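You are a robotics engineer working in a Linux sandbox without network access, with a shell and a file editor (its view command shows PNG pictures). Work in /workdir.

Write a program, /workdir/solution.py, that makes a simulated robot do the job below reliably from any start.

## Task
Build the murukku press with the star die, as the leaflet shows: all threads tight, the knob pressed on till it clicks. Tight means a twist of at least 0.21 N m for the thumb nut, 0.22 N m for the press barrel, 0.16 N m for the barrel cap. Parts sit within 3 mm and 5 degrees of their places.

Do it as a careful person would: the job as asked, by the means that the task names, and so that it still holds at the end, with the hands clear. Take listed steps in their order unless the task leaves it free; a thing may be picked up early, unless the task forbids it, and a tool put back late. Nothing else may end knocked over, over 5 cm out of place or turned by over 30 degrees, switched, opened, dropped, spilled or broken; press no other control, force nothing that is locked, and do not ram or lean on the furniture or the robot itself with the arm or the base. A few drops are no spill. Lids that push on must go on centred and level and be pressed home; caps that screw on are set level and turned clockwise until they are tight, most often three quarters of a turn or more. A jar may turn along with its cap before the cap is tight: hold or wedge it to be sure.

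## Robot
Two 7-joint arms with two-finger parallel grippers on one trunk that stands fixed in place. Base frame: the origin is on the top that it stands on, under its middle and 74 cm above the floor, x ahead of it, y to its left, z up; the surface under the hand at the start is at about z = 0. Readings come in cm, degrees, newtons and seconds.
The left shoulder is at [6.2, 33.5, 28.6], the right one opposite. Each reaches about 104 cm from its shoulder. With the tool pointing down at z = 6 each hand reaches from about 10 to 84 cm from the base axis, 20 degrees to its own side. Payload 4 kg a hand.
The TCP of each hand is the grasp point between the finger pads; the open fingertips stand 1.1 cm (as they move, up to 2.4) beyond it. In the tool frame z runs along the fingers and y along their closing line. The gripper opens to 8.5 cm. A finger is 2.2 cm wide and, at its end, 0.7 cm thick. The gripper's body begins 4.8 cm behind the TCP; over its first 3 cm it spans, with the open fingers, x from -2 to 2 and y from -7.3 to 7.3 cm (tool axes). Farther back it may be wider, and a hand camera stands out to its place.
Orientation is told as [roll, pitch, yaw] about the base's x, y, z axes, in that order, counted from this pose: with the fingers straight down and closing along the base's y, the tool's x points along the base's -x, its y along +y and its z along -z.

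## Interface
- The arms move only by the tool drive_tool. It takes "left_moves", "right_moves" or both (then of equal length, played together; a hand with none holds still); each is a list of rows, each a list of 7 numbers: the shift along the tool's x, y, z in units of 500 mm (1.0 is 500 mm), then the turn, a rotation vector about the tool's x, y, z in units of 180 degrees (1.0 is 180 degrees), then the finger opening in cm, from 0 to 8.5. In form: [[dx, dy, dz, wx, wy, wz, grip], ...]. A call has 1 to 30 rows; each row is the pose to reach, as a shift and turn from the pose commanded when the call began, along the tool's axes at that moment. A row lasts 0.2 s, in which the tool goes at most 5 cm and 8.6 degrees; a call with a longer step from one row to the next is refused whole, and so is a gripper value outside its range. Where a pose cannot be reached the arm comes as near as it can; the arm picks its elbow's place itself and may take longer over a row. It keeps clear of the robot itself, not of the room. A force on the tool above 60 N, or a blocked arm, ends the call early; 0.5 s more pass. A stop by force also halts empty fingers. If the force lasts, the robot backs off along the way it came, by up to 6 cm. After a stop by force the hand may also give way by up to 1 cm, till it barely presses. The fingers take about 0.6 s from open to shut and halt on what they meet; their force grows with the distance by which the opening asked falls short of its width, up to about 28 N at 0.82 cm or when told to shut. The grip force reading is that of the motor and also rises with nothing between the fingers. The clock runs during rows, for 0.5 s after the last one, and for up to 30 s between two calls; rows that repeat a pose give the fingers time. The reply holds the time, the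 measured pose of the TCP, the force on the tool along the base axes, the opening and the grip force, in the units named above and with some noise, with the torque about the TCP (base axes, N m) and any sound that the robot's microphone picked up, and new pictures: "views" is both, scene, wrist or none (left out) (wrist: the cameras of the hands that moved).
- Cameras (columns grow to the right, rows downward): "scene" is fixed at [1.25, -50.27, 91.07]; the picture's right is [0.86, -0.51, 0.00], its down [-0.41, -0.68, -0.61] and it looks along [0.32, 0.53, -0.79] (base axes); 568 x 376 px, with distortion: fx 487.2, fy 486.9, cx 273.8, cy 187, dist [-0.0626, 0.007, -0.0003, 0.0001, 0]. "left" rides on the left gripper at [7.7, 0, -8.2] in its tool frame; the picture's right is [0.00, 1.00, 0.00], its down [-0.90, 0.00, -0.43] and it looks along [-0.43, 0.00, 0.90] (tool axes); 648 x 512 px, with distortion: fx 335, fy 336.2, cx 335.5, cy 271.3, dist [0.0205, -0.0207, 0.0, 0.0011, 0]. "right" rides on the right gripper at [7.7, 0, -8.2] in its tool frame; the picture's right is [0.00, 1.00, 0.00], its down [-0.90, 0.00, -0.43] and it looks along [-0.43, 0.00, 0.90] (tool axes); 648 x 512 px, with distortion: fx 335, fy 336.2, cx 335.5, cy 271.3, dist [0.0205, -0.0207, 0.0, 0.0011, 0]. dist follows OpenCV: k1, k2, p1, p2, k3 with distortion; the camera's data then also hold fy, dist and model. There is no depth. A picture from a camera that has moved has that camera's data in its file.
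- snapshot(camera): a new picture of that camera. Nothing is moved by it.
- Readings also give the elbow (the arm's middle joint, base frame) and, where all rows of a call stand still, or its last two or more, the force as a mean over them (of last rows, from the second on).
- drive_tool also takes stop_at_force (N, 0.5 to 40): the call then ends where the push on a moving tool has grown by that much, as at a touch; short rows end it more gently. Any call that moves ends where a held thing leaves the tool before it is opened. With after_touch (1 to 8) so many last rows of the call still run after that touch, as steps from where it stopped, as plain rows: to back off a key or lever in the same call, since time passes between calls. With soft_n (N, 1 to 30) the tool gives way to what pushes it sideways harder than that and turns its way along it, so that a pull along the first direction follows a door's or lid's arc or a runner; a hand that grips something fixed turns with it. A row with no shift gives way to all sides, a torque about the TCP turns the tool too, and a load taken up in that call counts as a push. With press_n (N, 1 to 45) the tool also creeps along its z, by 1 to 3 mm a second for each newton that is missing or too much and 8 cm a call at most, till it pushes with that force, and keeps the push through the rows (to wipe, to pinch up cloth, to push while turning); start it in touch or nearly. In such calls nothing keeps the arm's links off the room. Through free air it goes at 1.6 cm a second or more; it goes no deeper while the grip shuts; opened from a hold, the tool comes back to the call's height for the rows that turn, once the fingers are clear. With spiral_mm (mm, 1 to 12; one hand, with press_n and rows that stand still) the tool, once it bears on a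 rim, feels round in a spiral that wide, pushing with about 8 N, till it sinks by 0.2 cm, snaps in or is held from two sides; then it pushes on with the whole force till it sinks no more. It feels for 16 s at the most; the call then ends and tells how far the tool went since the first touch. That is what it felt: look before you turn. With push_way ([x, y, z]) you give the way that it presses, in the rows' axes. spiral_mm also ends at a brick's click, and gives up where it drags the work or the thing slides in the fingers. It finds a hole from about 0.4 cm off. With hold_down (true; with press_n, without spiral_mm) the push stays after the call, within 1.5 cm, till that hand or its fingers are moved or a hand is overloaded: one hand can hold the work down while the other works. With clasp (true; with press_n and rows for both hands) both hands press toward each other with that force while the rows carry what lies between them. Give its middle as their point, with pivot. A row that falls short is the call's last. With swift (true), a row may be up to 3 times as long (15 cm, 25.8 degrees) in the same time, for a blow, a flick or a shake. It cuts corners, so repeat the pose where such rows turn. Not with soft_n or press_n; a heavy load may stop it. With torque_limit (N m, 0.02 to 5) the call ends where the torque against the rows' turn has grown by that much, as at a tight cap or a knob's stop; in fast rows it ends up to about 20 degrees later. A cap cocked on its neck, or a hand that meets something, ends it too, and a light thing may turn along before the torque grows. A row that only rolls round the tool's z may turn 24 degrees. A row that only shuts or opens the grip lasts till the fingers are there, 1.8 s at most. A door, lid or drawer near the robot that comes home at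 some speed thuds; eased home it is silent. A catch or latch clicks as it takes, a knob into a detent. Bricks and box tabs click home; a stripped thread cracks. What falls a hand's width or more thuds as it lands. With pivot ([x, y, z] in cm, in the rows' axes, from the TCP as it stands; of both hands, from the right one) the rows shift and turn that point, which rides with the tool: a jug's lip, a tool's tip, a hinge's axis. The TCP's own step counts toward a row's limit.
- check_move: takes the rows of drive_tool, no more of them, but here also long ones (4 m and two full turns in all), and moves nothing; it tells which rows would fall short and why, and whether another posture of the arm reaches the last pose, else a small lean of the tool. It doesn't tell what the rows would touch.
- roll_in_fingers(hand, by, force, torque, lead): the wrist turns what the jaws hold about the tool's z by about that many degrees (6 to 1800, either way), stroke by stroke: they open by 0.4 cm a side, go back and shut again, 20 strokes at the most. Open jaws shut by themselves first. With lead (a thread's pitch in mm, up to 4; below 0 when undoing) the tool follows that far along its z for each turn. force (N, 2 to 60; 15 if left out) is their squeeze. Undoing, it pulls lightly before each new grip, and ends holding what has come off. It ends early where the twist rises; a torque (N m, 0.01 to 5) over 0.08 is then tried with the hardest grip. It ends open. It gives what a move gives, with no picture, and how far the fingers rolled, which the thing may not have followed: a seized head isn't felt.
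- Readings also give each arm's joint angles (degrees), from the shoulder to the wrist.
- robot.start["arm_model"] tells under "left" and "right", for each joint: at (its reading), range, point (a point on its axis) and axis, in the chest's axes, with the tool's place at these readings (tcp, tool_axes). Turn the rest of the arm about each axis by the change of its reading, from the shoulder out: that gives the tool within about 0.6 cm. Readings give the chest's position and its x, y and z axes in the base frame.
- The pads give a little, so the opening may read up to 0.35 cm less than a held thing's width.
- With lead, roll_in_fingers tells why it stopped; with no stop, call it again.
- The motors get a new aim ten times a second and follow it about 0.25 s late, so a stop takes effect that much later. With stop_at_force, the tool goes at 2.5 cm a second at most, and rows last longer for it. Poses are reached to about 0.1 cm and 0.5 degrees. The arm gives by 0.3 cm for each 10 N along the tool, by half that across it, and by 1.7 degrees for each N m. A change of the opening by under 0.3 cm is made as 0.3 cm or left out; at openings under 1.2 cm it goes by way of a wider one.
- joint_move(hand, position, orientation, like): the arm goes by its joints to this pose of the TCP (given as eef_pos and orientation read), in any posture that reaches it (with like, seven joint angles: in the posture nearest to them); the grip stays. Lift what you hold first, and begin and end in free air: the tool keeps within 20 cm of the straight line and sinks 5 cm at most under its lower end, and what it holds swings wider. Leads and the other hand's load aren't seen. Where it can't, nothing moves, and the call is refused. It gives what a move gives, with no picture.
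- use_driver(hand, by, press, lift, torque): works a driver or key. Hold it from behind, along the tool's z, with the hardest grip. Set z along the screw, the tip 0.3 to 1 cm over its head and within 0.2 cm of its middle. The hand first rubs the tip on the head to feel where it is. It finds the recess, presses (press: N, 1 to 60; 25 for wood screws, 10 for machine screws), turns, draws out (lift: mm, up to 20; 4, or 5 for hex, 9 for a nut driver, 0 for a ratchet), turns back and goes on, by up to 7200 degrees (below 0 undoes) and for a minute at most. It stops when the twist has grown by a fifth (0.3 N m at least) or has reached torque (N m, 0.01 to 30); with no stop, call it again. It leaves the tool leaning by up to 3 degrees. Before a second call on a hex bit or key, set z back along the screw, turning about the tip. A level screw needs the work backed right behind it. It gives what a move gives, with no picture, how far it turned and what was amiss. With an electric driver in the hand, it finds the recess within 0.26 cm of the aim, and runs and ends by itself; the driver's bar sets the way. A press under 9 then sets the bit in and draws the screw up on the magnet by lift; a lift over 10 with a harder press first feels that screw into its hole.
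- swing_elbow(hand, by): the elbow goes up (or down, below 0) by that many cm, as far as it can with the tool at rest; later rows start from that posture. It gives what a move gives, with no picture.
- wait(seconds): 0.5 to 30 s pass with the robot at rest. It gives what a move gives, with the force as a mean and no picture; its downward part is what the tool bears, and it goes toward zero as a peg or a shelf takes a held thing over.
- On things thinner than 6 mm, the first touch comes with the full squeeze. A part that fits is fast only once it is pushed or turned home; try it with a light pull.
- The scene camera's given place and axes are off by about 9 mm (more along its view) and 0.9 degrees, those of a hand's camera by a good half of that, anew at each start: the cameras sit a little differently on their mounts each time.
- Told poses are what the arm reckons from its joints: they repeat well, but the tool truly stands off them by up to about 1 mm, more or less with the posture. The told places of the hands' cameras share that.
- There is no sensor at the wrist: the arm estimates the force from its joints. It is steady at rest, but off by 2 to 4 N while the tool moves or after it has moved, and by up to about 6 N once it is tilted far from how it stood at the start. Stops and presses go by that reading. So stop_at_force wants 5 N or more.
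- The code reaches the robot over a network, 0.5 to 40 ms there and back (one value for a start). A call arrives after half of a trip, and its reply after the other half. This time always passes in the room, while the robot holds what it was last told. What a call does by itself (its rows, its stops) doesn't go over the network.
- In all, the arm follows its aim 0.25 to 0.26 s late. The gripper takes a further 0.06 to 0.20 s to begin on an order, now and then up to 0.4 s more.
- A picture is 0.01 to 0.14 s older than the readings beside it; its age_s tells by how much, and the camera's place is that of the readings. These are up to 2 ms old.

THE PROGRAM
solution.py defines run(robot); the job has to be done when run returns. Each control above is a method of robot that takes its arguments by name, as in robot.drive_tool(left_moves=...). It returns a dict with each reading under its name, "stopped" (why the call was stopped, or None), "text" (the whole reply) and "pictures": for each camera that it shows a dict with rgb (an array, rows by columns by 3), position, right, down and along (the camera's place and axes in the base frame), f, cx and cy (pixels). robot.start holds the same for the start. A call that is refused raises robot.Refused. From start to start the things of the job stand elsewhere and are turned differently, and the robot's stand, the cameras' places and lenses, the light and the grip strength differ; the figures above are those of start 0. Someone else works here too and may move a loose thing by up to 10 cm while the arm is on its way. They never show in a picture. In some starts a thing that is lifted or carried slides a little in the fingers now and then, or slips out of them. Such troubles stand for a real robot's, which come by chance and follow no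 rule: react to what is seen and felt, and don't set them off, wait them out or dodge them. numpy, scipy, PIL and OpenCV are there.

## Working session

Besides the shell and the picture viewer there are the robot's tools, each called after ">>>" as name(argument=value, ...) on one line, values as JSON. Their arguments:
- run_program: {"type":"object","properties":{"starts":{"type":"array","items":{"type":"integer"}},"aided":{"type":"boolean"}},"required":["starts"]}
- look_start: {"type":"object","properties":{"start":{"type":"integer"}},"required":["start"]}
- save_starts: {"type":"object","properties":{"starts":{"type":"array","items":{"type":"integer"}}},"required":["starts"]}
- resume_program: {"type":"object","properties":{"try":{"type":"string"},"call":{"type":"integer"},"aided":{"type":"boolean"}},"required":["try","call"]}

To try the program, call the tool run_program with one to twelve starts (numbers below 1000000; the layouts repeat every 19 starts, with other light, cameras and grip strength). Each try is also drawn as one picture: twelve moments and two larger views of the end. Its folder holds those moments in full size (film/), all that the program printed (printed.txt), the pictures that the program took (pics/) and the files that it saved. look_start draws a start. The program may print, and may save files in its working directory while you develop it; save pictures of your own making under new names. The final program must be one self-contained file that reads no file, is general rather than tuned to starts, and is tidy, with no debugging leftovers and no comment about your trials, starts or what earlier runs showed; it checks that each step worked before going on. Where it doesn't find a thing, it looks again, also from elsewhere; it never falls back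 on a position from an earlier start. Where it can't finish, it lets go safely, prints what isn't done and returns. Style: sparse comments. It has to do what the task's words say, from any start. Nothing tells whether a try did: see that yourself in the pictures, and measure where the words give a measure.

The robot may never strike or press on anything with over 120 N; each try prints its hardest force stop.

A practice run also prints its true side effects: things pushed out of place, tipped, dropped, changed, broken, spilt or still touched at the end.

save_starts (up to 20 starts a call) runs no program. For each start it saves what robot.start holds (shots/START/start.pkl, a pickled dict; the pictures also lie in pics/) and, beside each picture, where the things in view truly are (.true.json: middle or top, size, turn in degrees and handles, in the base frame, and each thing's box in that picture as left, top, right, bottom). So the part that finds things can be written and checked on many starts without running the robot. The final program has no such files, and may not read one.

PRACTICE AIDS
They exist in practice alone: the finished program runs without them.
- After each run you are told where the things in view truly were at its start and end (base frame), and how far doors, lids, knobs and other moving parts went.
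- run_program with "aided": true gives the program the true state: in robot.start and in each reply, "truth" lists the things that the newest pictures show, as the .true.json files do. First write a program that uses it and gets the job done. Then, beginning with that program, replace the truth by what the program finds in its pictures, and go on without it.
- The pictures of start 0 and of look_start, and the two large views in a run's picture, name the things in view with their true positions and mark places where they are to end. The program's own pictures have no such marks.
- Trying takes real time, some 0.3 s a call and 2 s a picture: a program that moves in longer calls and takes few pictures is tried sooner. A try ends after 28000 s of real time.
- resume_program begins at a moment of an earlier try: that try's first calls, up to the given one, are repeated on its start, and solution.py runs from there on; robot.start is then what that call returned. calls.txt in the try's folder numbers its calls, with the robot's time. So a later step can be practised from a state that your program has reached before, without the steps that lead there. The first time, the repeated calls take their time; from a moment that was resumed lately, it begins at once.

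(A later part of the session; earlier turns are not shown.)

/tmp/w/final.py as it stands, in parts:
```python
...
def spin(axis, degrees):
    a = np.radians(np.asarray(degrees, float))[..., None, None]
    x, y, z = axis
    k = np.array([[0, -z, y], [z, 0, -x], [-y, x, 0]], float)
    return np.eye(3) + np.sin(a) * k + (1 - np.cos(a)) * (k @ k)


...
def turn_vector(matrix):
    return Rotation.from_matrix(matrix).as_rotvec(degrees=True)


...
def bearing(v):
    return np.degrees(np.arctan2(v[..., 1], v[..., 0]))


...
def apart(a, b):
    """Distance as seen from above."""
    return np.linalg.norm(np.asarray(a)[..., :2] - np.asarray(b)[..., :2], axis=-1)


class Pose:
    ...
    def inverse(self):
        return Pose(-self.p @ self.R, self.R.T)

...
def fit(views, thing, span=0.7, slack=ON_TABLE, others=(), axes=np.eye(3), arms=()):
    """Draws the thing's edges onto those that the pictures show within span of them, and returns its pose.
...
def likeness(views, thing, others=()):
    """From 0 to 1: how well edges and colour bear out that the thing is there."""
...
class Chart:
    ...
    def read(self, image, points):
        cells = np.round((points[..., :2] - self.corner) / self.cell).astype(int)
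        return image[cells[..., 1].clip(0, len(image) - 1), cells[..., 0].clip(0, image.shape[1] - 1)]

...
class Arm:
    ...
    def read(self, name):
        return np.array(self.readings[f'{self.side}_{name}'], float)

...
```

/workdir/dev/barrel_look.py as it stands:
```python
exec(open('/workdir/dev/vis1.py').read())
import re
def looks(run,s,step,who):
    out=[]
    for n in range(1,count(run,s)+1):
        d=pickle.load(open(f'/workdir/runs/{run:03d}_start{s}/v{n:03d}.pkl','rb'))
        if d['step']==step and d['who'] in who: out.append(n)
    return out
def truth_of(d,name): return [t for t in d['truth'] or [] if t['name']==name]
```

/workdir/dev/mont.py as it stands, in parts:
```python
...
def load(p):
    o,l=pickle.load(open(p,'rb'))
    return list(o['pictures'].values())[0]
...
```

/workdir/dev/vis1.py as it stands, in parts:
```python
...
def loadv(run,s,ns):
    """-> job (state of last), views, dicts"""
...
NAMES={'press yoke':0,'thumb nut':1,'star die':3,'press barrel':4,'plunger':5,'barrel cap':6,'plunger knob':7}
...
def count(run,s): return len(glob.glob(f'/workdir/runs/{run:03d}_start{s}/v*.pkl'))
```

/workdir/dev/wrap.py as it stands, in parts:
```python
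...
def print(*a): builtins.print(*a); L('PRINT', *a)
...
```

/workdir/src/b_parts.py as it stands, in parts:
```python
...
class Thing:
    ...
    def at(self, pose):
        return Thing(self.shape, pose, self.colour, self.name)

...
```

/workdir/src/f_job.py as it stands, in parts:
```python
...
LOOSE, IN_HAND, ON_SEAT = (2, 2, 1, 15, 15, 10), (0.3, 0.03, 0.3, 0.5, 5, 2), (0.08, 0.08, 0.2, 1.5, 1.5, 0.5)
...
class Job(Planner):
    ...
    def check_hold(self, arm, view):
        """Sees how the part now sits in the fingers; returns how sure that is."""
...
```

View /workdir/my/a.jpg

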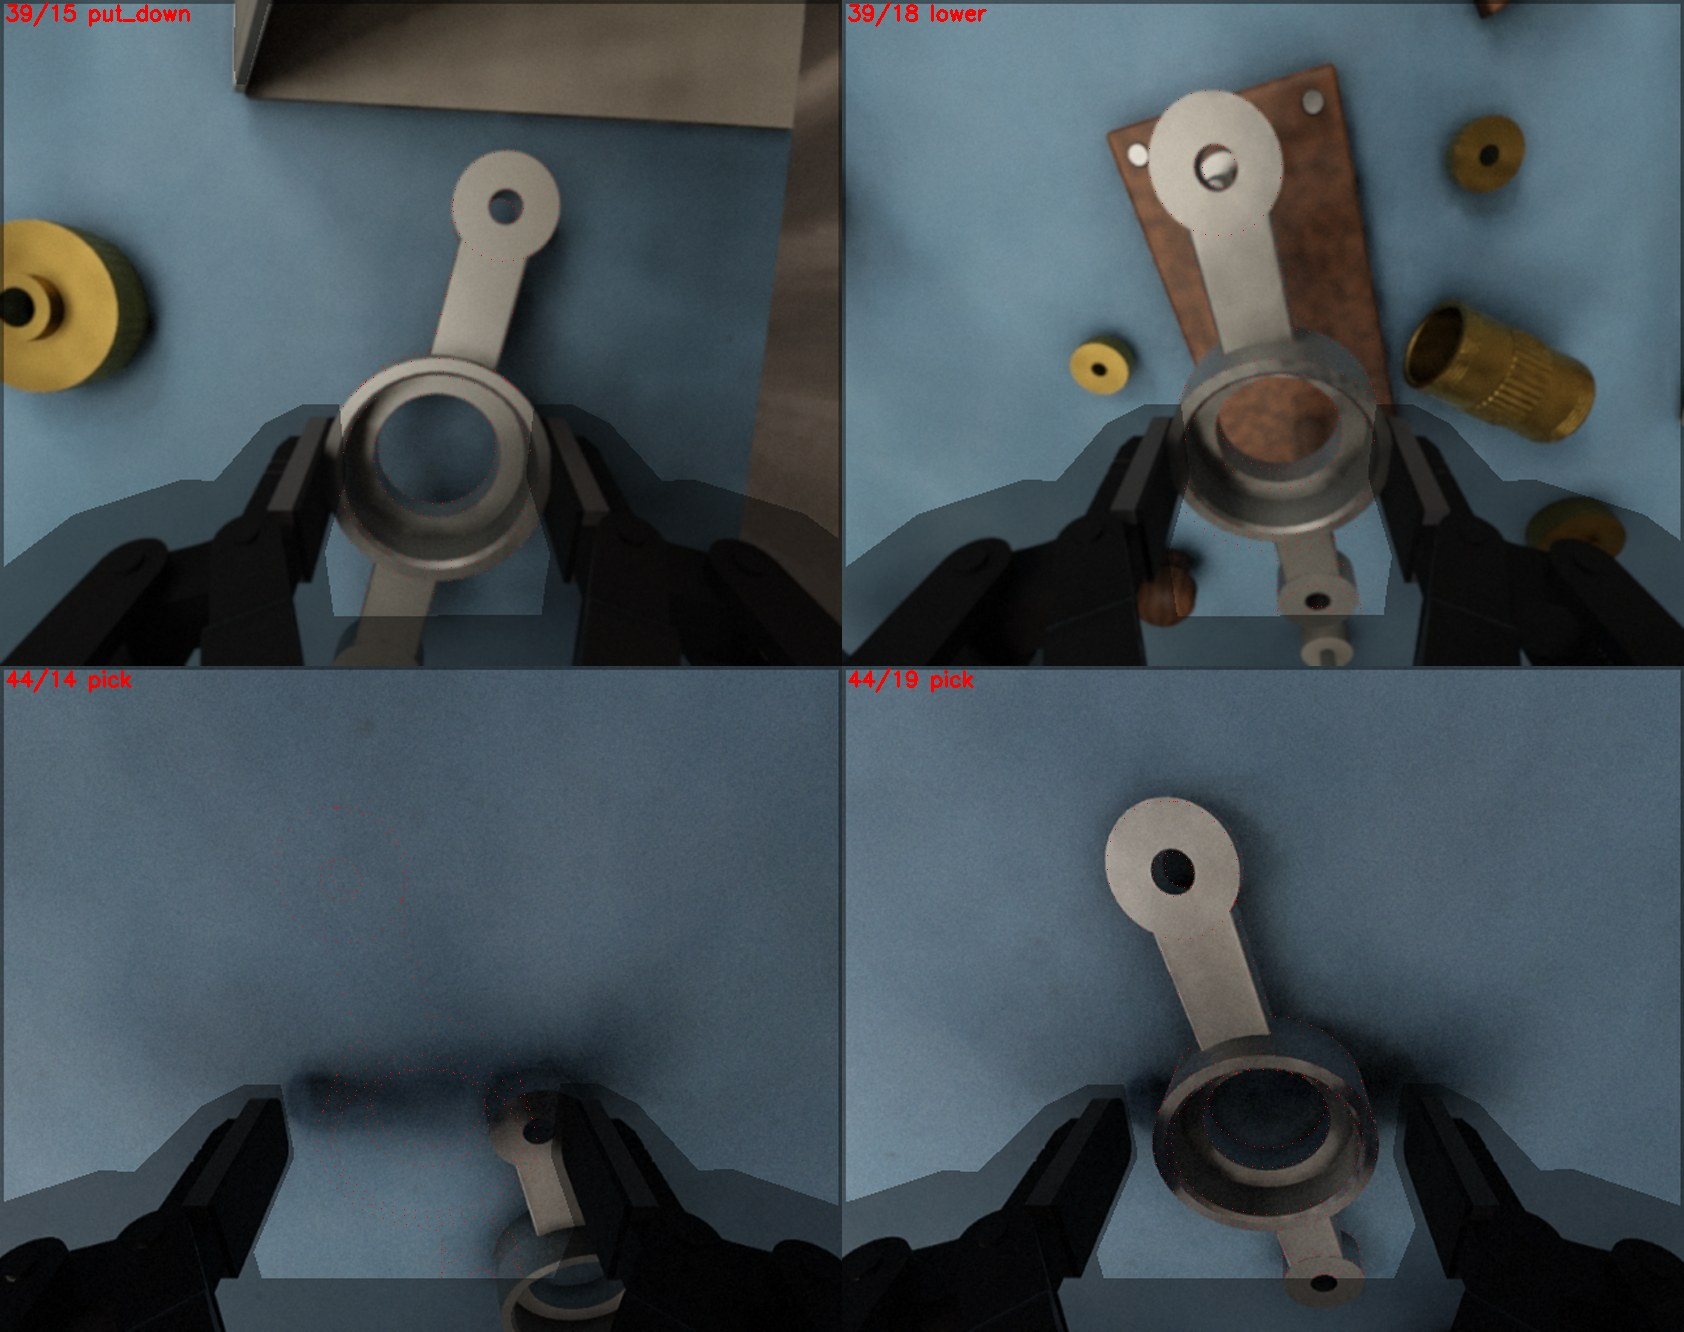

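```bash
cd /workdir; cat > /tmp/w/h1.py <<'E'
exec(open('/workdir/dev/barrel_look.py').read())
from multiprocessing import Pool
def one(a):
    run,s=a; out=[]
    for n in range(13,count(run,s)+1):
        d=pickle.load(open(f'/workdir/runs/{run:03d}_start{s}/v{n:03d}.pkl','rb'))
        if d['who']!='lower' or not d['hold']: continue
        j,vs,ds=loadv(run,s,n); v=vs[0]; arm=v.arm; p=arm.load
        if abs(arm.gap-p.width)>0.3: continue
        s1=j.check_hold(arm,v); P1=v.tool@arm.hold
        P2=fit([v],p.at(P1),0.2,IN_HAND,axes=v.tool.R); s2=likeness([v],p.at(P2))
        ts=[t for t in d['truth'] if NAMES.get(t['name'])=={2:1}.get(d['step'],d['step'])]; t=min(ts,key=lambda t:apart(t['centre'],P1.p))
        out.append((d['step'],s1,s2,*(P1(p.shape.middle)-t['centre']),*(P2(p.shape.middle)-t['centre']),P1.tilt-min(t['tilt'],180-t['tilt']),P2.tilt-min(t['tilt'],180-t['tilt']),run,s,n))
    return out
with Pool(2) as P: R=np.array(sum(P.map(one,[(16,s) for s in (38,39,40,42,43,44,55,56)]+[(15,s) for s in (41,45,46,47,48,53,54)],1),[]))
np.save('/tmp/w/R.npy',R)
for k in (0,1,2,3,4,5,6,7):
    r=R[R[:,0]==k]; print(k,len(r),'min',r[:,1:3].min(0),'mean',r[:,1:3].mean(0),'err1',r[:,3:6].mean(0),r[:,3:6].std(0),'err2',r[:,6:9].mean(0),r[:,6:9].std(0),'tilt',np.sqrt((r[:,9:11]**2).mean(0)))
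print(R[R[:,1]<0.6])
E
export OMP_NUM_THREADS=1 OPENBLAS_NUM_THREADS=1; python3 /tmp/w/h1.py
```

```text
0 15 min [0.46 0.48] mean [0.77 0.77] err1 [-0.01  0.02  0.05] [0.04 0.06 0.07] err2 [-0.01  0.02  0.05] [0.04 0.06 0.06] tilt [0.64 0.66]
1 15 min [0.74 0.74] mean [0.86 0.86] err1 [ 0.   -0.02 -0.03] [0.06 0.05 0.09] err2 [ 0.01 -0.02 -0.03] [0.07 0.05 0.1 ] tilt [0.48 0.57]
2 15 min [0.64 0.64] mean [0.87 0.87] err1 [-0.02  0.01 -0.03] [0.04 0.05 0.07] err2 [-0.02  0.   -0.02] [0.04 0.05 0.07] tilt [0.45 0.47]
3 15 min [0.71 0.73] mean [0.83 0.84] err1 [0.01 0.01 0.08] [0.06 0.07 0.05] err2 [0.01 0.   0.1 ] [0.07 0.07 0.06] tilt [0.56 0.65]
4 24 min [0.35 0.4 ] mean [0.71 0.73] err1 [0.03 0.02 0.07] [0.11 0.08 0.56] err2 [0.03 0.03 0.09] [0.12 0.09 0.59] tilt [1.83 1.9 ]
5 22 min [0.83 0.82] mean [0.88 0.88] err1 [-0.02  0.03  0.  ] [0.08 0.05 0.06] err2 [-0.03  0.03  0.01] [0.08 0.05 0.07] tilt [0.25 0.26]
6 22 min [0.67 0.67] mean [0.77 0.77] err1 [-0.02 -0.    0.01] [0.04 0.05 0.07] err2 [-0.02 -0.    0.01] [0.04 0.05 0.07] tilt [0.36 0.39]
7 14 min [0.77 0.77] mean [0.81 0.81] err1 [-0.02  0.03 -0.01] [0.06 0.06 0.06] err2 [-0.02  0.03 -0.  ] [0.06 0.06 0.06] tilt [0.37 0.37]
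[[ 0.    0.46  0.48 -0.09  0.03  0.21 -0.09  0.03  0.2   2.22  2.22 16.   39.   18.  ]
 [ 4.    0.35  0.4   0.43  0.18  2.72  0.52  0.21  2.85  5.01  5.53 15.   41.   39.  ]]
```

```bash
cd /workdir; cat > /tmp/w/h2.py <<'E'
exec(open('/workdir/dev/barrel_look.py').read())
j,vs,ds=loadv(16,39,18); v=vs[0]; arm=v.arm; p=arm.load; pad=Pose(Z*1.5); t=truth_of(ds[0],'press yoke')[0]; print(t, bearing((v.tool@arm.hold).R[:,0]))
for slack in (IN_HAND,(0.3,0.03,0.3,0.5,5,6)):
  for span in (0.35,0.6):
    for x,z,lean,yaw in ((0,0,0,0),(0.3,0,0,0),(0.6,0,0,0),(0.6,0,0,5),(0,0,0,5)):
        g=v.tool@pad@Pose([x,0,z],spin(Y,lean)@spin(Z,yaw))@pad.inverse()@arm.hold
        P=fit([v],p.at(g),span,slack,axes=v.tool.R); h=v.tool.inverse()@P
        print(slack[-1],span,x,yaw,round(likeness([v],p.at(P)),2),h.p-arm.hold.p,turn_vector(h.R@arm.hold.R.T),P(p.shape.middle)-t['centre'])
R=np.load('/tmp/w/R.npy')
E
export OMP_NUM_THREADS=1 OPENBLAS_NUM_THREADS=1; python3 /tmp/w/h2.py; grep -h "^hold" runs/01[156]_start*/log.txt | grep -v barrel | python3 -c "
import sys,re
for l in sys.stdin:
    v=[float(x) for x in re.findall(r'-?\d+\.\d*',l)]
    if max(map(abs,v[:3]))>0.25 or max(map(abs,v[3:6]))>2.5: print(l.strip())"
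```

```text
{'name': 'press yoke', 'centre': [29.2, 20.6, 12.1], 'size': [16.8, 5.8, 2.1], 'yaw': -94.0, 'tilt': 0, 'foot_top_z': [11.1, 13.2]} -90.0300876865349
2 0.35 0 0 0.19 [-0.18  0.    0.37] [-0.21 -3.05 -1.27] [-0.25 -0.64 -0.08]
2 0.35 0.3 0 0.5 [ 0.53 -0.02  0.08] [ 0.12 -2.    3.62] [-0.09  0.03  0.21]
2 0.35 0.6 0 0.77 [ 0.55 -0.02  0.31] [0.04 0.48 3.72] [-0.09  0.01 -0.02]
2 0.35 0.6 5 0.77 [ 0.55 -0.02  0.31] [0.06 0.47 3.71] [-0.09  0.01 -0.02]
2 0.35 0 5 0.29 [-0.08  0.06  0.29] [-0.28 -3.67  3.59] [-0.16 -0.55 -0.  ]
2 0.6 0 0 0.26 [-0.11 -0.22  0.71] [ 0.16 -5.35 -1.17] [-0.43 -0.48 -0.43]
2 0.6 0.3 0 0.76 [ 0.55 -0.02  0.31] [0.02 0.48 3.71] [-0.09  0.01 -0.02]
2 0.6 0.6 0 0.76 [ 0.55 -0.02  0.31] [0.03 0.48 3.71] [-0.09  0.01 -0.02]
2 0.6 0.6 5 0.76 [ 0.55 -0.02  0.31] [0.04 0.49 3.72] [-0.09  0.01 -0.02]
2 0.6 0 5 0.76 [ 0.55 -0.02  0.31] [0.05 0.49 3.72] [-0.09  0.01 -0.02]
6 0.35 0 0 0.2 [-0.17  0.02  0.37] [-0.19 -3.1  -1.42] [-0.24 -0.64 -0.08]
6 0.35 0.3 0 0.5 [ 0.53 -0.02  0.08] [-0.01 -1.86  3.65] [-0.09  0.02  0.21]
6 0.35 0.6 0 0.76 [ 0.55 -0.02  0.31] [0.03 0.49 3.72] [-0.09  0.01 -0.02]
6 0.35 0.6 5 0.76 [ 0.55 -0.02  0.31] [0.04 0.49 3.72] [-0.09  0.01 -0.02]
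6 0.35 0 5 0.28 [-0.08  0.06  0.29] [-0.19 -3.79  3.53] [-0.16 -0.54  0.  ]
6 0.6 0 0 0.27 [-0.12 -0.22  0.73] [ 0.21 -5.63 -1.17] [-0.44 -0.48 -0.45]
6 0.6 0.3 0 0.76 [ 0.55 -0.02  0.31] [0.03 0.47 3.72] [-0.09  0.01 -0.02]
6 0.6 0.6 0 0.76 [ 0.55 -0.02  0.31] [0.02 0.48 3.71] [-0.09  0.01 -0.02]
6 0.6 0.6 5 0.77 [ 0.55 -0.01  0.31] [0.03 0.47 3.7 ] [-0.09  0.01 -0.02]
6 0.6 0 5 0.77 [ 0.55 -0.02  0.31] [0.04 0.48 3.72] [-0.09  0.01 -0.02]
hold knob [-0.05  0.    0.07] [0.  2.7 0.2] 0.63
hold knob [-0.01  0.    0.14] [ -0.  -20.3  -0.1] 0.38
hold knob [-0.1   0.01  0.17] [ 0.  -3.6  0.3] 0.47
hold yoke [ 0.03 -0.02  0.08] [ 0.5  0.3 -2.9] 0.81
hold thumb nut [-0.18 -0.01  0.26] [-0.  -0.4 -0. ] 0.92
hold thumb nut [-0.24 -0.02  0.48] [-0.1  0.  -0. ] 0.61
hold thumb nut [-0.14 -0.01  0.02] [-0.2  2.6  0.1] 0.65
hold thumb nut [-0.28 -0.03  0.57] [-0.   0.4  0. ] 0.62
hold yoke [ 0.57 -0.02  0.08] [ 0.1 -2.   3.6] 0.46
```

```bash
cd /workdir; wc -l src/*.py; ls; ls dev
```

```text
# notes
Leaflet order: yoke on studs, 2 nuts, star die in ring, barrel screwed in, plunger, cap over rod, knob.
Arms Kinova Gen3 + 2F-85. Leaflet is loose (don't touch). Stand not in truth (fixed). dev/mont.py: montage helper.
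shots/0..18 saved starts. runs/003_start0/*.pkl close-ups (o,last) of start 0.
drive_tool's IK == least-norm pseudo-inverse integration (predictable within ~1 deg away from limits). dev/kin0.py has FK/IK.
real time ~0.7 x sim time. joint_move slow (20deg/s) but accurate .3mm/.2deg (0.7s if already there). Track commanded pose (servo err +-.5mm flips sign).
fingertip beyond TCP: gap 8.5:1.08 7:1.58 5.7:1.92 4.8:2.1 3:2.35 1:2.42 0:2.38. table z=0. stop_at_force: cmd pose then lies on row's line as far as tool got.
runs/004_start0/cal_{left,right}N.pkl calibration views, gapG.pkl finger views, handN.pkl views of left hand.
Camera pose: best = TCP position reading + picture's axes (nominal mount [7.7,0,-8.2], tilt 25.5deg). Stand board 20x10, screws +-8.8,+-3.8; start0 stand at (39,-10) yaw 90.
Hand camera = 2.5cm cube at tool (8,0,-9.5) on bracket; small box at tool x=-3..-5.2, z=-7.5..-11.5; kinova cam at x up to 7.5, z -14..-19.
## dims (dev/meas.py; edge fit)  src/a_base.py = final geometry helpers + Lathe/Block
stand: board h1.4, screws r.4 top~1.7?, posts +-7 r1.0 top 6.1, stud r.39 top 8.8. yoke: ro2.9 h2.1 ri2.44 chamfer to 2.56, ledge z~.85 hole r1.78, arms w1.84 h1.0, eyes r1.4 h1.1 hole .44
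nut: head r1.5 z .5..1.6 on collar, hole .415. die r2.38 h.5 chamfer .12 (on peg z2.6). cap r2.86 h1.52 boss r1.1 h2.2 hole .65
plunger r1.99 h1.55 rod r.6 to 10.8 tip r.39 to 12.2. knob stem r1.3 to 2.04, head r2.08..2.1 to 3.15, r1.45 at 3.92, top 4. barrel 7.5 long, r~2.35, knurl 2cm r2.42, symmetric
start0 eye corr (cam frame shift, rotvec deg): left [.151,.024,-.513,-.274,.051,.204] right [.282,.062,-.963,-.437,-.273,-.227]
## mechanics (dev/script0.py = scripted test helper; run 005)
post top 6.2; yoke on posts: bottom 6.2. nut slides down to bottom z=8.05, then lead 1.25mm to 7.3 (6 turns). roll_in_fingers: 180deg strokes, 14deg/s net, orientation drifts 1deg/2turns.
spiral reply: stopped='...it sank and bears again, or is held from two sides; the commanded pose is now the measured one'
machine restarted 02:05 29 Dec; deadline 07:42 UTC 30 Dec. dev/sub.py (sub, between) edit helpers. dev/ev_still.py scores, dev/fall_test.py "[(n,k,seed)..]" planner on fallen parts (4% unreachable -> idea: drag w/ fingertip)
done: glide, depth mask, rounded rims, push() for knob, undo jammed thread, still_there bar .4
run 015 (aided full, 38 39 40 41 45 46 47 48 53 54 55 56): 7 built; 38,39,40,55 cap never reports torque; 56 barrel dropped->floor, nut no torque

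## ctx6
barrel looks symmetric (no cue, none on leaflet), yoke takes either end, but cap only bites on the true top -> plan: when cap meets no thread, undo cap/plunger/barrel, flip by hand-over, redo
done in src (ctx6): NoThread/go_back_to/turn_over/set_aside/unscrew, low_ways, inland map, felt confirm, flipped rival in still_there. dev/slips.py runs..; dev/barrel_look.py (looks, truth_of). plan_test now always does the flip (6 min)
run 016: aided 38..44,55,56 with the flip logic
run 016: 7/8 built, all 8 needed the flip; 55: barrel 'does not come tight' after flip
  193 src/a_base.py
  155 src/b_parts.py
  249 src/c_vision.py
  198 src/d_arm.py
  144 src/e_room.py
  707 src/f_job.py
 1646 total
dev
my
pics
runs
shots
solution.py
src
src_v1
start0
barrel_look.py
base0.py
build.sh
ev_flip.py
ev_spot.py
ev_still.py
ev_survey.py
exp_path.py
exp_refuse.py
fall_test.py
kin0.py
meas.py
mock.py
mont.py
nonuts.py
odd.py
plan_test.py
refine.py
rolls.py
script0.py
slips.py
sub.py
t.py
t_survey.py
vis0.py
vis1.py
wrap.py
```

```bash
cd /workdir; cat src/a_base.py src/b_parts.py
```

```text
"""Assembles the murukku press. Lengths are in cm, angles in degrees."""
import contextlib
import itertools

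import cv2
import numpy as np
from scipy.spatial.transform import Rotation

X, Y, Z = np.eye(3)
HANDS = ('left', 'right')
DOWN = np.diag([-1.0, 1.0, -1.0])


class Trouble(Exception):
    """A step did not go as planned."""


class Refusal(Trouble):
    """The robot turned a call down and did not move."""


class NoWay(Trouble):
    """Things stand in the way of an arm, which did not move."""


class NoThread(Trouble):
    """A part that screws on sank past the place where its thread should have begun."""


def best(options):
    """Of tuples that begin with a cost, the cheapest; None counts as no option."""
    return min(filter(None, options), key=lambda option: option[0], default=None)


# ---------------------------------------------------------------- geometry

def unit(v):
    v = np.asarray(v, float)
    return v / (np.linalg.norm(v, axis=-1, keepdims=True) + 1e-12)


def spin(axis, degrees):
    a = np.radians(np.asarray(degrees, float))[..., None, None]
    x, y, z = axis
    k = np.array([[0, -z, y], [z, 0, -x], [-y, x, 0]], float)
    return np.eye(3) + np.sin(a) * k + (1 - np.cos(a)) * (k @ k)


def turn(vector):
    return Rotation.from_rotvec(vector, degrees=True).as_matrix()


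def turn_vector(matrix):
    return Rotation.from_matrix(matrix).as_rotvec(degrees=True)


def angle(a, b):
    return np.degrees(np.arccos(np.clip(unit(a) @ unit(b), -1, 1)))


def align(a, b):
    """The smallest rotation that takes direction a to direction b."""
    return turn(unit(np.cross(a, b)) * angle(a, b))


def bearing(v):
    return np.degrees(np.arctan2(v[..., 1], v[..., 0]))


def wrap(degrees, period=360):
    return (degrees + period / 2) % period - period / 2


def apart(a, b):
    """Distance as seen from above."""
    return np.linalg.norm(np.asarray(a)[..., :2] - np.asarray(b)[..., :2], axis=-1)


class Pose:
    def __init__(self, p=(0, 0, 0), R=np.eye(3)):
        self.p, self.R = np.array(p, float), np.array(R, float)

    def __matmul__(self, other):
        return Pose(self(other.p), self.R @ other.R)

    def __call__(self, points):
        return np.asarray(points, float) @ self.R.T + self.p

    def __add__(self, shift):
        return Pose(self.p + shift, self.R)

    def local(self, points):
        return (points - self.p) @ self.R

    def inverse(self):
        return Pose(-self.p @ self.R, self.R.T)

    @property
    def axis(self):
        return self.R[:, 2]

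    @property
    def tilt(self):
        return angle(self.axis, Z)


# ---------------------------------------------------------------- shapes

class Lathe:
    """A body of revolution about an upright axis; the (r, z) outline runs anticlockwise."""
    CELL = 0.02

    def __init__(self, outline, x=0.0, y=0.0):
        self.outline, self.at = np.array(outline, float), np.array([x, y, 0.0])
        self.low = self.outline[:, 1].min() - 0.1
        cells = np.round((self.outline - [0, self.low]) / self.CELL).astype(np.int32)
        self.table = np.zeros(cells.max(0)[::-1] + 5, np.uint8)
        cv2.fillPoly(self.table, [cells], 1)

    def holds(self, points):
        r = np.hypot(points[..., 0] - self.at[0], points[..., 1] - self.at[1])
        rows, columns = self.table.shape
        i = np.clip((points[..., 2] - self.low) / self.CELL + 0.5, 0, rows - 1).astype(int)
        return self.table[i, np.minimum(r / self.CELL + 0.5, columns - 1).astype(int)] > 0

    def distance(self, points):
        flat = np.stack([apart(points, self.at), points[..., 2]], -1)[..., None, :] - self.outline
        sides = np.roll(self.outline, -1, 0) - self.outline
        along = np.clip((flat * sides).sum(-1) / (sides ** 2).sum(-1), 0, 1)[..., None]
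        return np.linalg.norm(flat - along * sides, axis=-1).min(-1) * ~self.holds(points)

    def faces(self):
        ends = np.roll(self.outline, -1, 0)
        return self.outline, ends, unit((ends - self.outline)[:, ::-1] * [1, -1])

    def edges(self, eye):
        """Points, tangents and outward directions of the rims and of the outline seen from eye."""
        starts, ends, normals = self.faces()
        eye = eye - self.at
        for a, b, n, before, last in zip(starts, ends, normals, np.roll(normals, 1, 0), np.roll(starts, 1, 0)):
            bend, width = before[0] * n[1] - before[1] * n[0], np.linalg.norm([b - a, a - last], axis=1).min()
            if a[0] > 0 and bend > 0 and width > 0.1:
                out = spin(Z, np.linspace(0, 360, int(12 + 14 * a[0]), endpoint=False))[:, :, 0]
                if bend < 0.85 and width > 0.5:
                    # A rounded rim shows only where it is part of the outline.
                    sight = np.c_[out @ eye, np.full(len(out), eye[2])] - a
                    out = out[(sight @ n) * (sight @ before) < 0]
                m = unit(n + before)
                yield self.at + out * a[0] + Z * a[1], np.cross(Z, out), out * m[0] + Z * m[1]
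            count = int(np.linalg.norm(b - a) / 0.33)
            if count and min(a[0], b[0]) > 0 and n[0] > 0.3:
                c = (a[0] - n[1] / n[0] * (eye[2] - a[1])) / (np.hypot(*eye[:2]) + 1e-9)
                if abs(c) < 1:
                    along = a + (b - a) * ((np.arange(count) + 0.5) / count)[:, None]
                    for side in (-1, 1):
                        out = spin(Z, bearing(eye) + side * np.degrees(np.arccos(c)))[:, 0]
                        plane = np.array([out, Z])
                        yield (self.at + along @ plane, np.tile(unit(b - a) @ plane, (count, 1)),
                               np.tile(n @ plane, (count, 1)))

    def skin(self, pitch):
        for a, b, n in zip(*self.faces()):
            count = int(np.linalg.norm(b - a) / pitch + 0.7)
            for r, z in a + (b - a) * ((np.arange(count) + 0.5) / max(count, 1))[:, None]:
                out = spin(Z, np.linspace(0, 360, int(6.3 * r / pitch), endpoint=False))[:, :, 0]
                yield self.at + out * r + Z * z, out * n[0] + Z * n[1]


class Block:
    def __init__(self, length, width, low, high, x=0.0):
        self.at = np.array([x, 0, (low + high) / 2])
        self.half = np.array([length, width, high - low]) / 2

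    def holds(self, points):
        return (np.abs(points - self.at) < self.half).all(-1)

    def distance(self, points):
        return np.linalg.norm(np.maximum(np.abs(points - self.at) - self.half, 0), axis=-1)

    def edges(self, eye):
        for (along, across), side, level in itertools.product(((X, Y), (Y, X)), (-1, 1), (-1, 1)):
            count = int(self.half @ along * 4.1)
            corner = across * side + Z * level
            steps = np.linspace(-0.9, 0.9, count)[:, None]
            yield (self.at + (corner + along * steps) * self.half, np.tile(along, (count, 1)),
                   np.tile(unit(corner), (count, 1)))

    def skin(self, pitch):
        for k, side in itertools.product(range(3), (-1, 1)):
            counts = np.maximum(1, (2 * self.half / pitch).astype(int))
            axes = [[side] if i == k else (np.arange(n) + 0.5) / n * 2 - 1 for i, n in enumerate(counts)]
            grid = np.array(list(itertools.product(*axes)))
            yield self.at + grid * self.half, np.tile(np.eye(3)[k] * side, (len(grid), 1))


def tube(inner, outer, low, high, x=0.0, y=0.0):
    return Lathe([(inner, low), (outer, low), (outer, high), (inner, high)], x, y)


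class Shape:
    """Bodies that belong together, with a cloud of points on their faces."""

    def __init__(self, *bodies, pitch=0.6):
        self.bodies = bodies
        self.cloud, self.normals = self.skin(pitch)
        self.middle = (self.cloud.min(0) + self.cloud.max(0)) / 2
        self.reach = np.linalg.norm(self.cloud - self.middle, axis=1).max() + pitch
        self.round = len(bodies) == 1 and isinstance(bodies[0], Lathe)

    def skin(self, pitch):
        return map(np.vstack, zip(*(face for body in self.bodies for face in body.skin(pitch))))

    def edges(self, eye):
        return map(np.vstack, zip(*(edge for body in self.bodies for edge in body.edges(eye))))

    def holds(self, points):
        return np.any([body.holds(points) for body in self.bodies], 0)


class Thing:
    two_way = False

    def __init__(self, shape, pose=None, colour='warm', name=''):
        self.shape, self.pose, self.colour, self.name = shape, pose, colour, name

    def at(self, pose):
        return Thing(self.shape, pose, self.colour, self.name)

    @property
    def middle(self):
        return self.pose(self.shape.middle)

    def distance(self, points, radii=0.0):
        """From balls to the thing; only a lower bound where that is over 4 cm."""
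        gaps = np.linalg.norm(points - self.middle, axis=-1) - self.shape.reach
        near = gaps - radii < 4
        if near.any():
            local = self.pose.local(points[near])
            gaps[near] = np.min([body.distance(local) for body in self.shape.bodies], 0)
        return gaps - radii

    def resting(self, R, level=0.0):
        """The pose in which it rests over the origin when it is turned that way."""
        points = next(self.shape.skin(0.15)) @ R.T
        return Pose([*-(R @ self.shape.middle)[:2], level - points[:, 2].min()], R)


class Part(Thing):
    """A piece of the press. It is pinched on its axis, the fingertips going depth past that point."""

    def __init__(self, name, shape, colour, width, pinch, depth, tilts, level=0.0, two_way=False):
        super().__init__(shape, None, colour, name)
        self.width, self.pinch, self.depth, self.two_way = width, pinch, depth, two_way
        self.rests = [self.resting(spin(Y, tilt), level * (k == 0)) for k, tilt in enumerate(tilts)]
        self.azimuths = [a for a in range(0, 360, 15) if shape.round or abs(wrap(a, 180)) <= 30]
        self.near = None

    def lose(self, near):
        self.pose, self.near = None, near

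    def flipped(self, pose):
        return pose @ Pose(2 * self.shape.middle, spin(X, 180))

    def nearest(self, pose, reference):
        """Of the poses that look the same as this one, the one that is turned most like the reference."""
        if self.two_way and pose.axis @ reference.axis < 0:
            pose = self.flipped(pose)
        R = pose.R.T @ reference.R
        degrees = bearing(np.array([R[0, 0] + R[1, 1], R[1, 0] - R[0, 1]]))
        return pose @ Pose(R=spin(Z, degrees if self.shape.round else 180 * np.round(degrees / 180)))

    def grasp(self, azimuth=0.0, lean=0.0, share=1.0):
        """A pose of the tool in the part's frame; from the side, a long part is taken near its middle."""
        R = spin(Z, azimuth) @ spin(Y, lean) @ DOWN
        pinch = min(self.pinch, 4.3) if abs(lean) > 45 else self.pinch
        return Pose(Z * pinch + R[:, 2] * (self.depth * share - fingertips(self.width)), R)


class Step:
    """Where a part goes. Heights are those of its underside: where it first meets its base, where it
    comes to a stop when lowered, and where it ends."""

    def __init__(self, part, base, entry, stop, home, x=0.0, lead=0.0, torque=0.0, clicks=False):
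        self.part, self.base, self.entry, self.stop, self.home = part, base, entry, stop, home
        self.x, self.lead, self.torque, self.clicks = x, lead, torque, clicks
        self.thread = lead and (stop - home) * 3600 / lead
        self.fastens, self.fastened, self.wrong_end = bool(lead or clicks), False, False

    def seat(self, height, base=None):
        base = base or self.base.pose
        return Pose(base(X * self.x) * [1, 1, 0] + Z * height, spin(Z, bearing(base.R[:, 0])))

    def meets(self, pose, height, leeway=0.8, lean=25):
        """Whether the part, in that pose, is on its seat and no higher than that."""
        seat, middle = self.seat(height), self.part.shape.middle
        pose = self.part.nearest(pose, seat)
        return (apart(pose(middle), seat.p) < leeway and pose.tilt < lean
                and self.home - 1.2 < pose(middle)[2] - middle[2] < height + 0.25)

    def done(self, pose):
        return self.meets(pose, self.home, 0.35, 5) and self.fastened == self.fastens and not self.wrong_end


# ---------------------------------------------------------------- the press and the room

STUDS, POST_TOP, STUD_TOP = 7.0, 6.2, 8.8

STAND = Shape(Block(20, 10, 0, 1.4),
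              *(tube(0, 0.4, 1, 1.75, x, y) for x in (-8.8, 8.8) for y in (-3.8, 3.8)),
              *(Lathe([(0, 1), (1, 1), (1, 6.12), (0.39, 6.12), (0.39, 8.72), (0.31, STUD_TOP), (0, STUD_TOP)], x)
                for x in (-STUDS, STUDS)), pitch=1.0)
YOKE = Shape(Lathe([(1.78, 0), (2.9, 0), (2.9, 2.1), (2.56, 2.1), (2.44, 1.98), (2.44, 0.88), (1.78, 0.88)]),
             *(Block(3.6, 1.84, 0, 1, x) for x in (-4.4, 4.4)),
             *(tube(0.44, 1.4, 0, 1.1, x) for x in (-STUDS, STUDS)))
NUT = Shape(Lathe([(0.415, 0), (0.9, 0), (0.9, 0.5), (1.5, 0.5), (1.5, 1.6), (0.415, 1.6)]), pitch=0.4)
DIE = Shape(Lathe([(0, 0), (2.25, 0), (2.36, 0.12), (2.36, 0.4), (2.25, 0.52), (0, 0.52)]))
BARREL = Shape(Lathe([(2.1, 0), (2.4, 0), (2.4, 2.75), (2.46, 2.75), (2.46, 4.75), (2.4, 4.75), (2.4, 7.5),
                      (2.1, 7.5)]))
PLUNGER = Shape(Lathe([(0, 0), (1.99, 0), (1.99, 1.55), (0.6, 1.55), (0.6, 10.8), (0.39, 10.8),
                       (0.39, 12.08), (0.27, 12.2), (0, 12.2)]))
CAP = Shape(Lathe([(2.42, 0), (2.86, 0), (2.86, 1.55), (1.1, 1.55), (1.1, 2.15), (0.65, 2.15), (0.65, 1.1),
                   (2.42, 1.1)]))
KNOB = Shape(Lathe([(0.4, 0), (1.3, 0), (1.3, 2.04), (2.08, 2.04), (2.1, 3.15), (1.45, 3.92), (0, 4), (0, 1.5),
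                    (0.4, 1.5)]))
DIE_REST = Shape(Block(15, 6, 0, 1.1), tube(0, 1.5, 1, 2.55, -4), tube(0, 2.38, 2.6, 3.1, 4))
LEAFLET, LEAFLET_SLOPE, LEAFLET_DEPTH = Shape(Block(30.3, 42, -0.15, 0, 15.15), pitch=2.0), 61.0, 19.3
WALL = Shape(Block(40, 400, 0, 200, 20), pitch=20.0)
COLUMN = Shape(tube(0, 5.3, 0, 33), pitch=2.0)
MAST = [Thing(Shape(tube(0, 5.3, 0, 9)), Pose([1, 0, 0])),
        Thing(Shape(Block(19, 6.4, 7, 12.5, -1)), Pose()),
        Thing(Shape(Block(4, 4, 0, 85), pitch=2.0), Pose([0.5, 0, 10], spin(Y, -13)))]


def leaflet_steps(stand):
    yoke = Part('yoke', YOKE, 'pale', 5.8, 1.3, 0.9, (0, 180))
    nuts = [Part('thumb nut', NUT, 'brass', 3.0, 1.1, 0.7, (0, 90, 180)) for _ in range(2)]
    die = Part('star die', DIE, 'brass', 4.72, 0.25, 0.13, (0, 0), level=2.6, two_way=True)
    barrel = Part('barrel', BARREL, 'brass', 4.84, 3.75, 0.7, (90, 0), two_way=True)
    plunger = Part('plunger', PLUNGER, 'pale', 1.2, 9.2, 0.9, (0, 98.6))
    cap = Part('cap', CAP, 'brass', 5.72, 0.8, 0.55, (0, 90, 180))
    knob = Part('knob', KNOB, 'wood', 4.16, 2.6, 0.8, (0, 70, 180))
    return [Step(yoke, stand, STUD_TOP, POST_TOP, POST_TOP),
            *(Step(nut, stand, STUD_TOP, 8.05, 7.3, x, 1.25, 0.32) for nut, x in zip(nuts, (-STUDS, STUDS))),
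            Step(die, yoke, 8.3, 8.3, 7.1),
            Step(barrel, yoke, 8.3, 8.2, 7.6, lead=2.0, torque=0.33),
            Step(plunger, barrel, 15.1, 7.6, 7.6),
            Step(cap, barrel, 19.8, 14.8, 14.0, lead=2.0, torque=0.25),
            Step(knob, cap, 19.8, 18.7, 18.4, clicks=True)]
```

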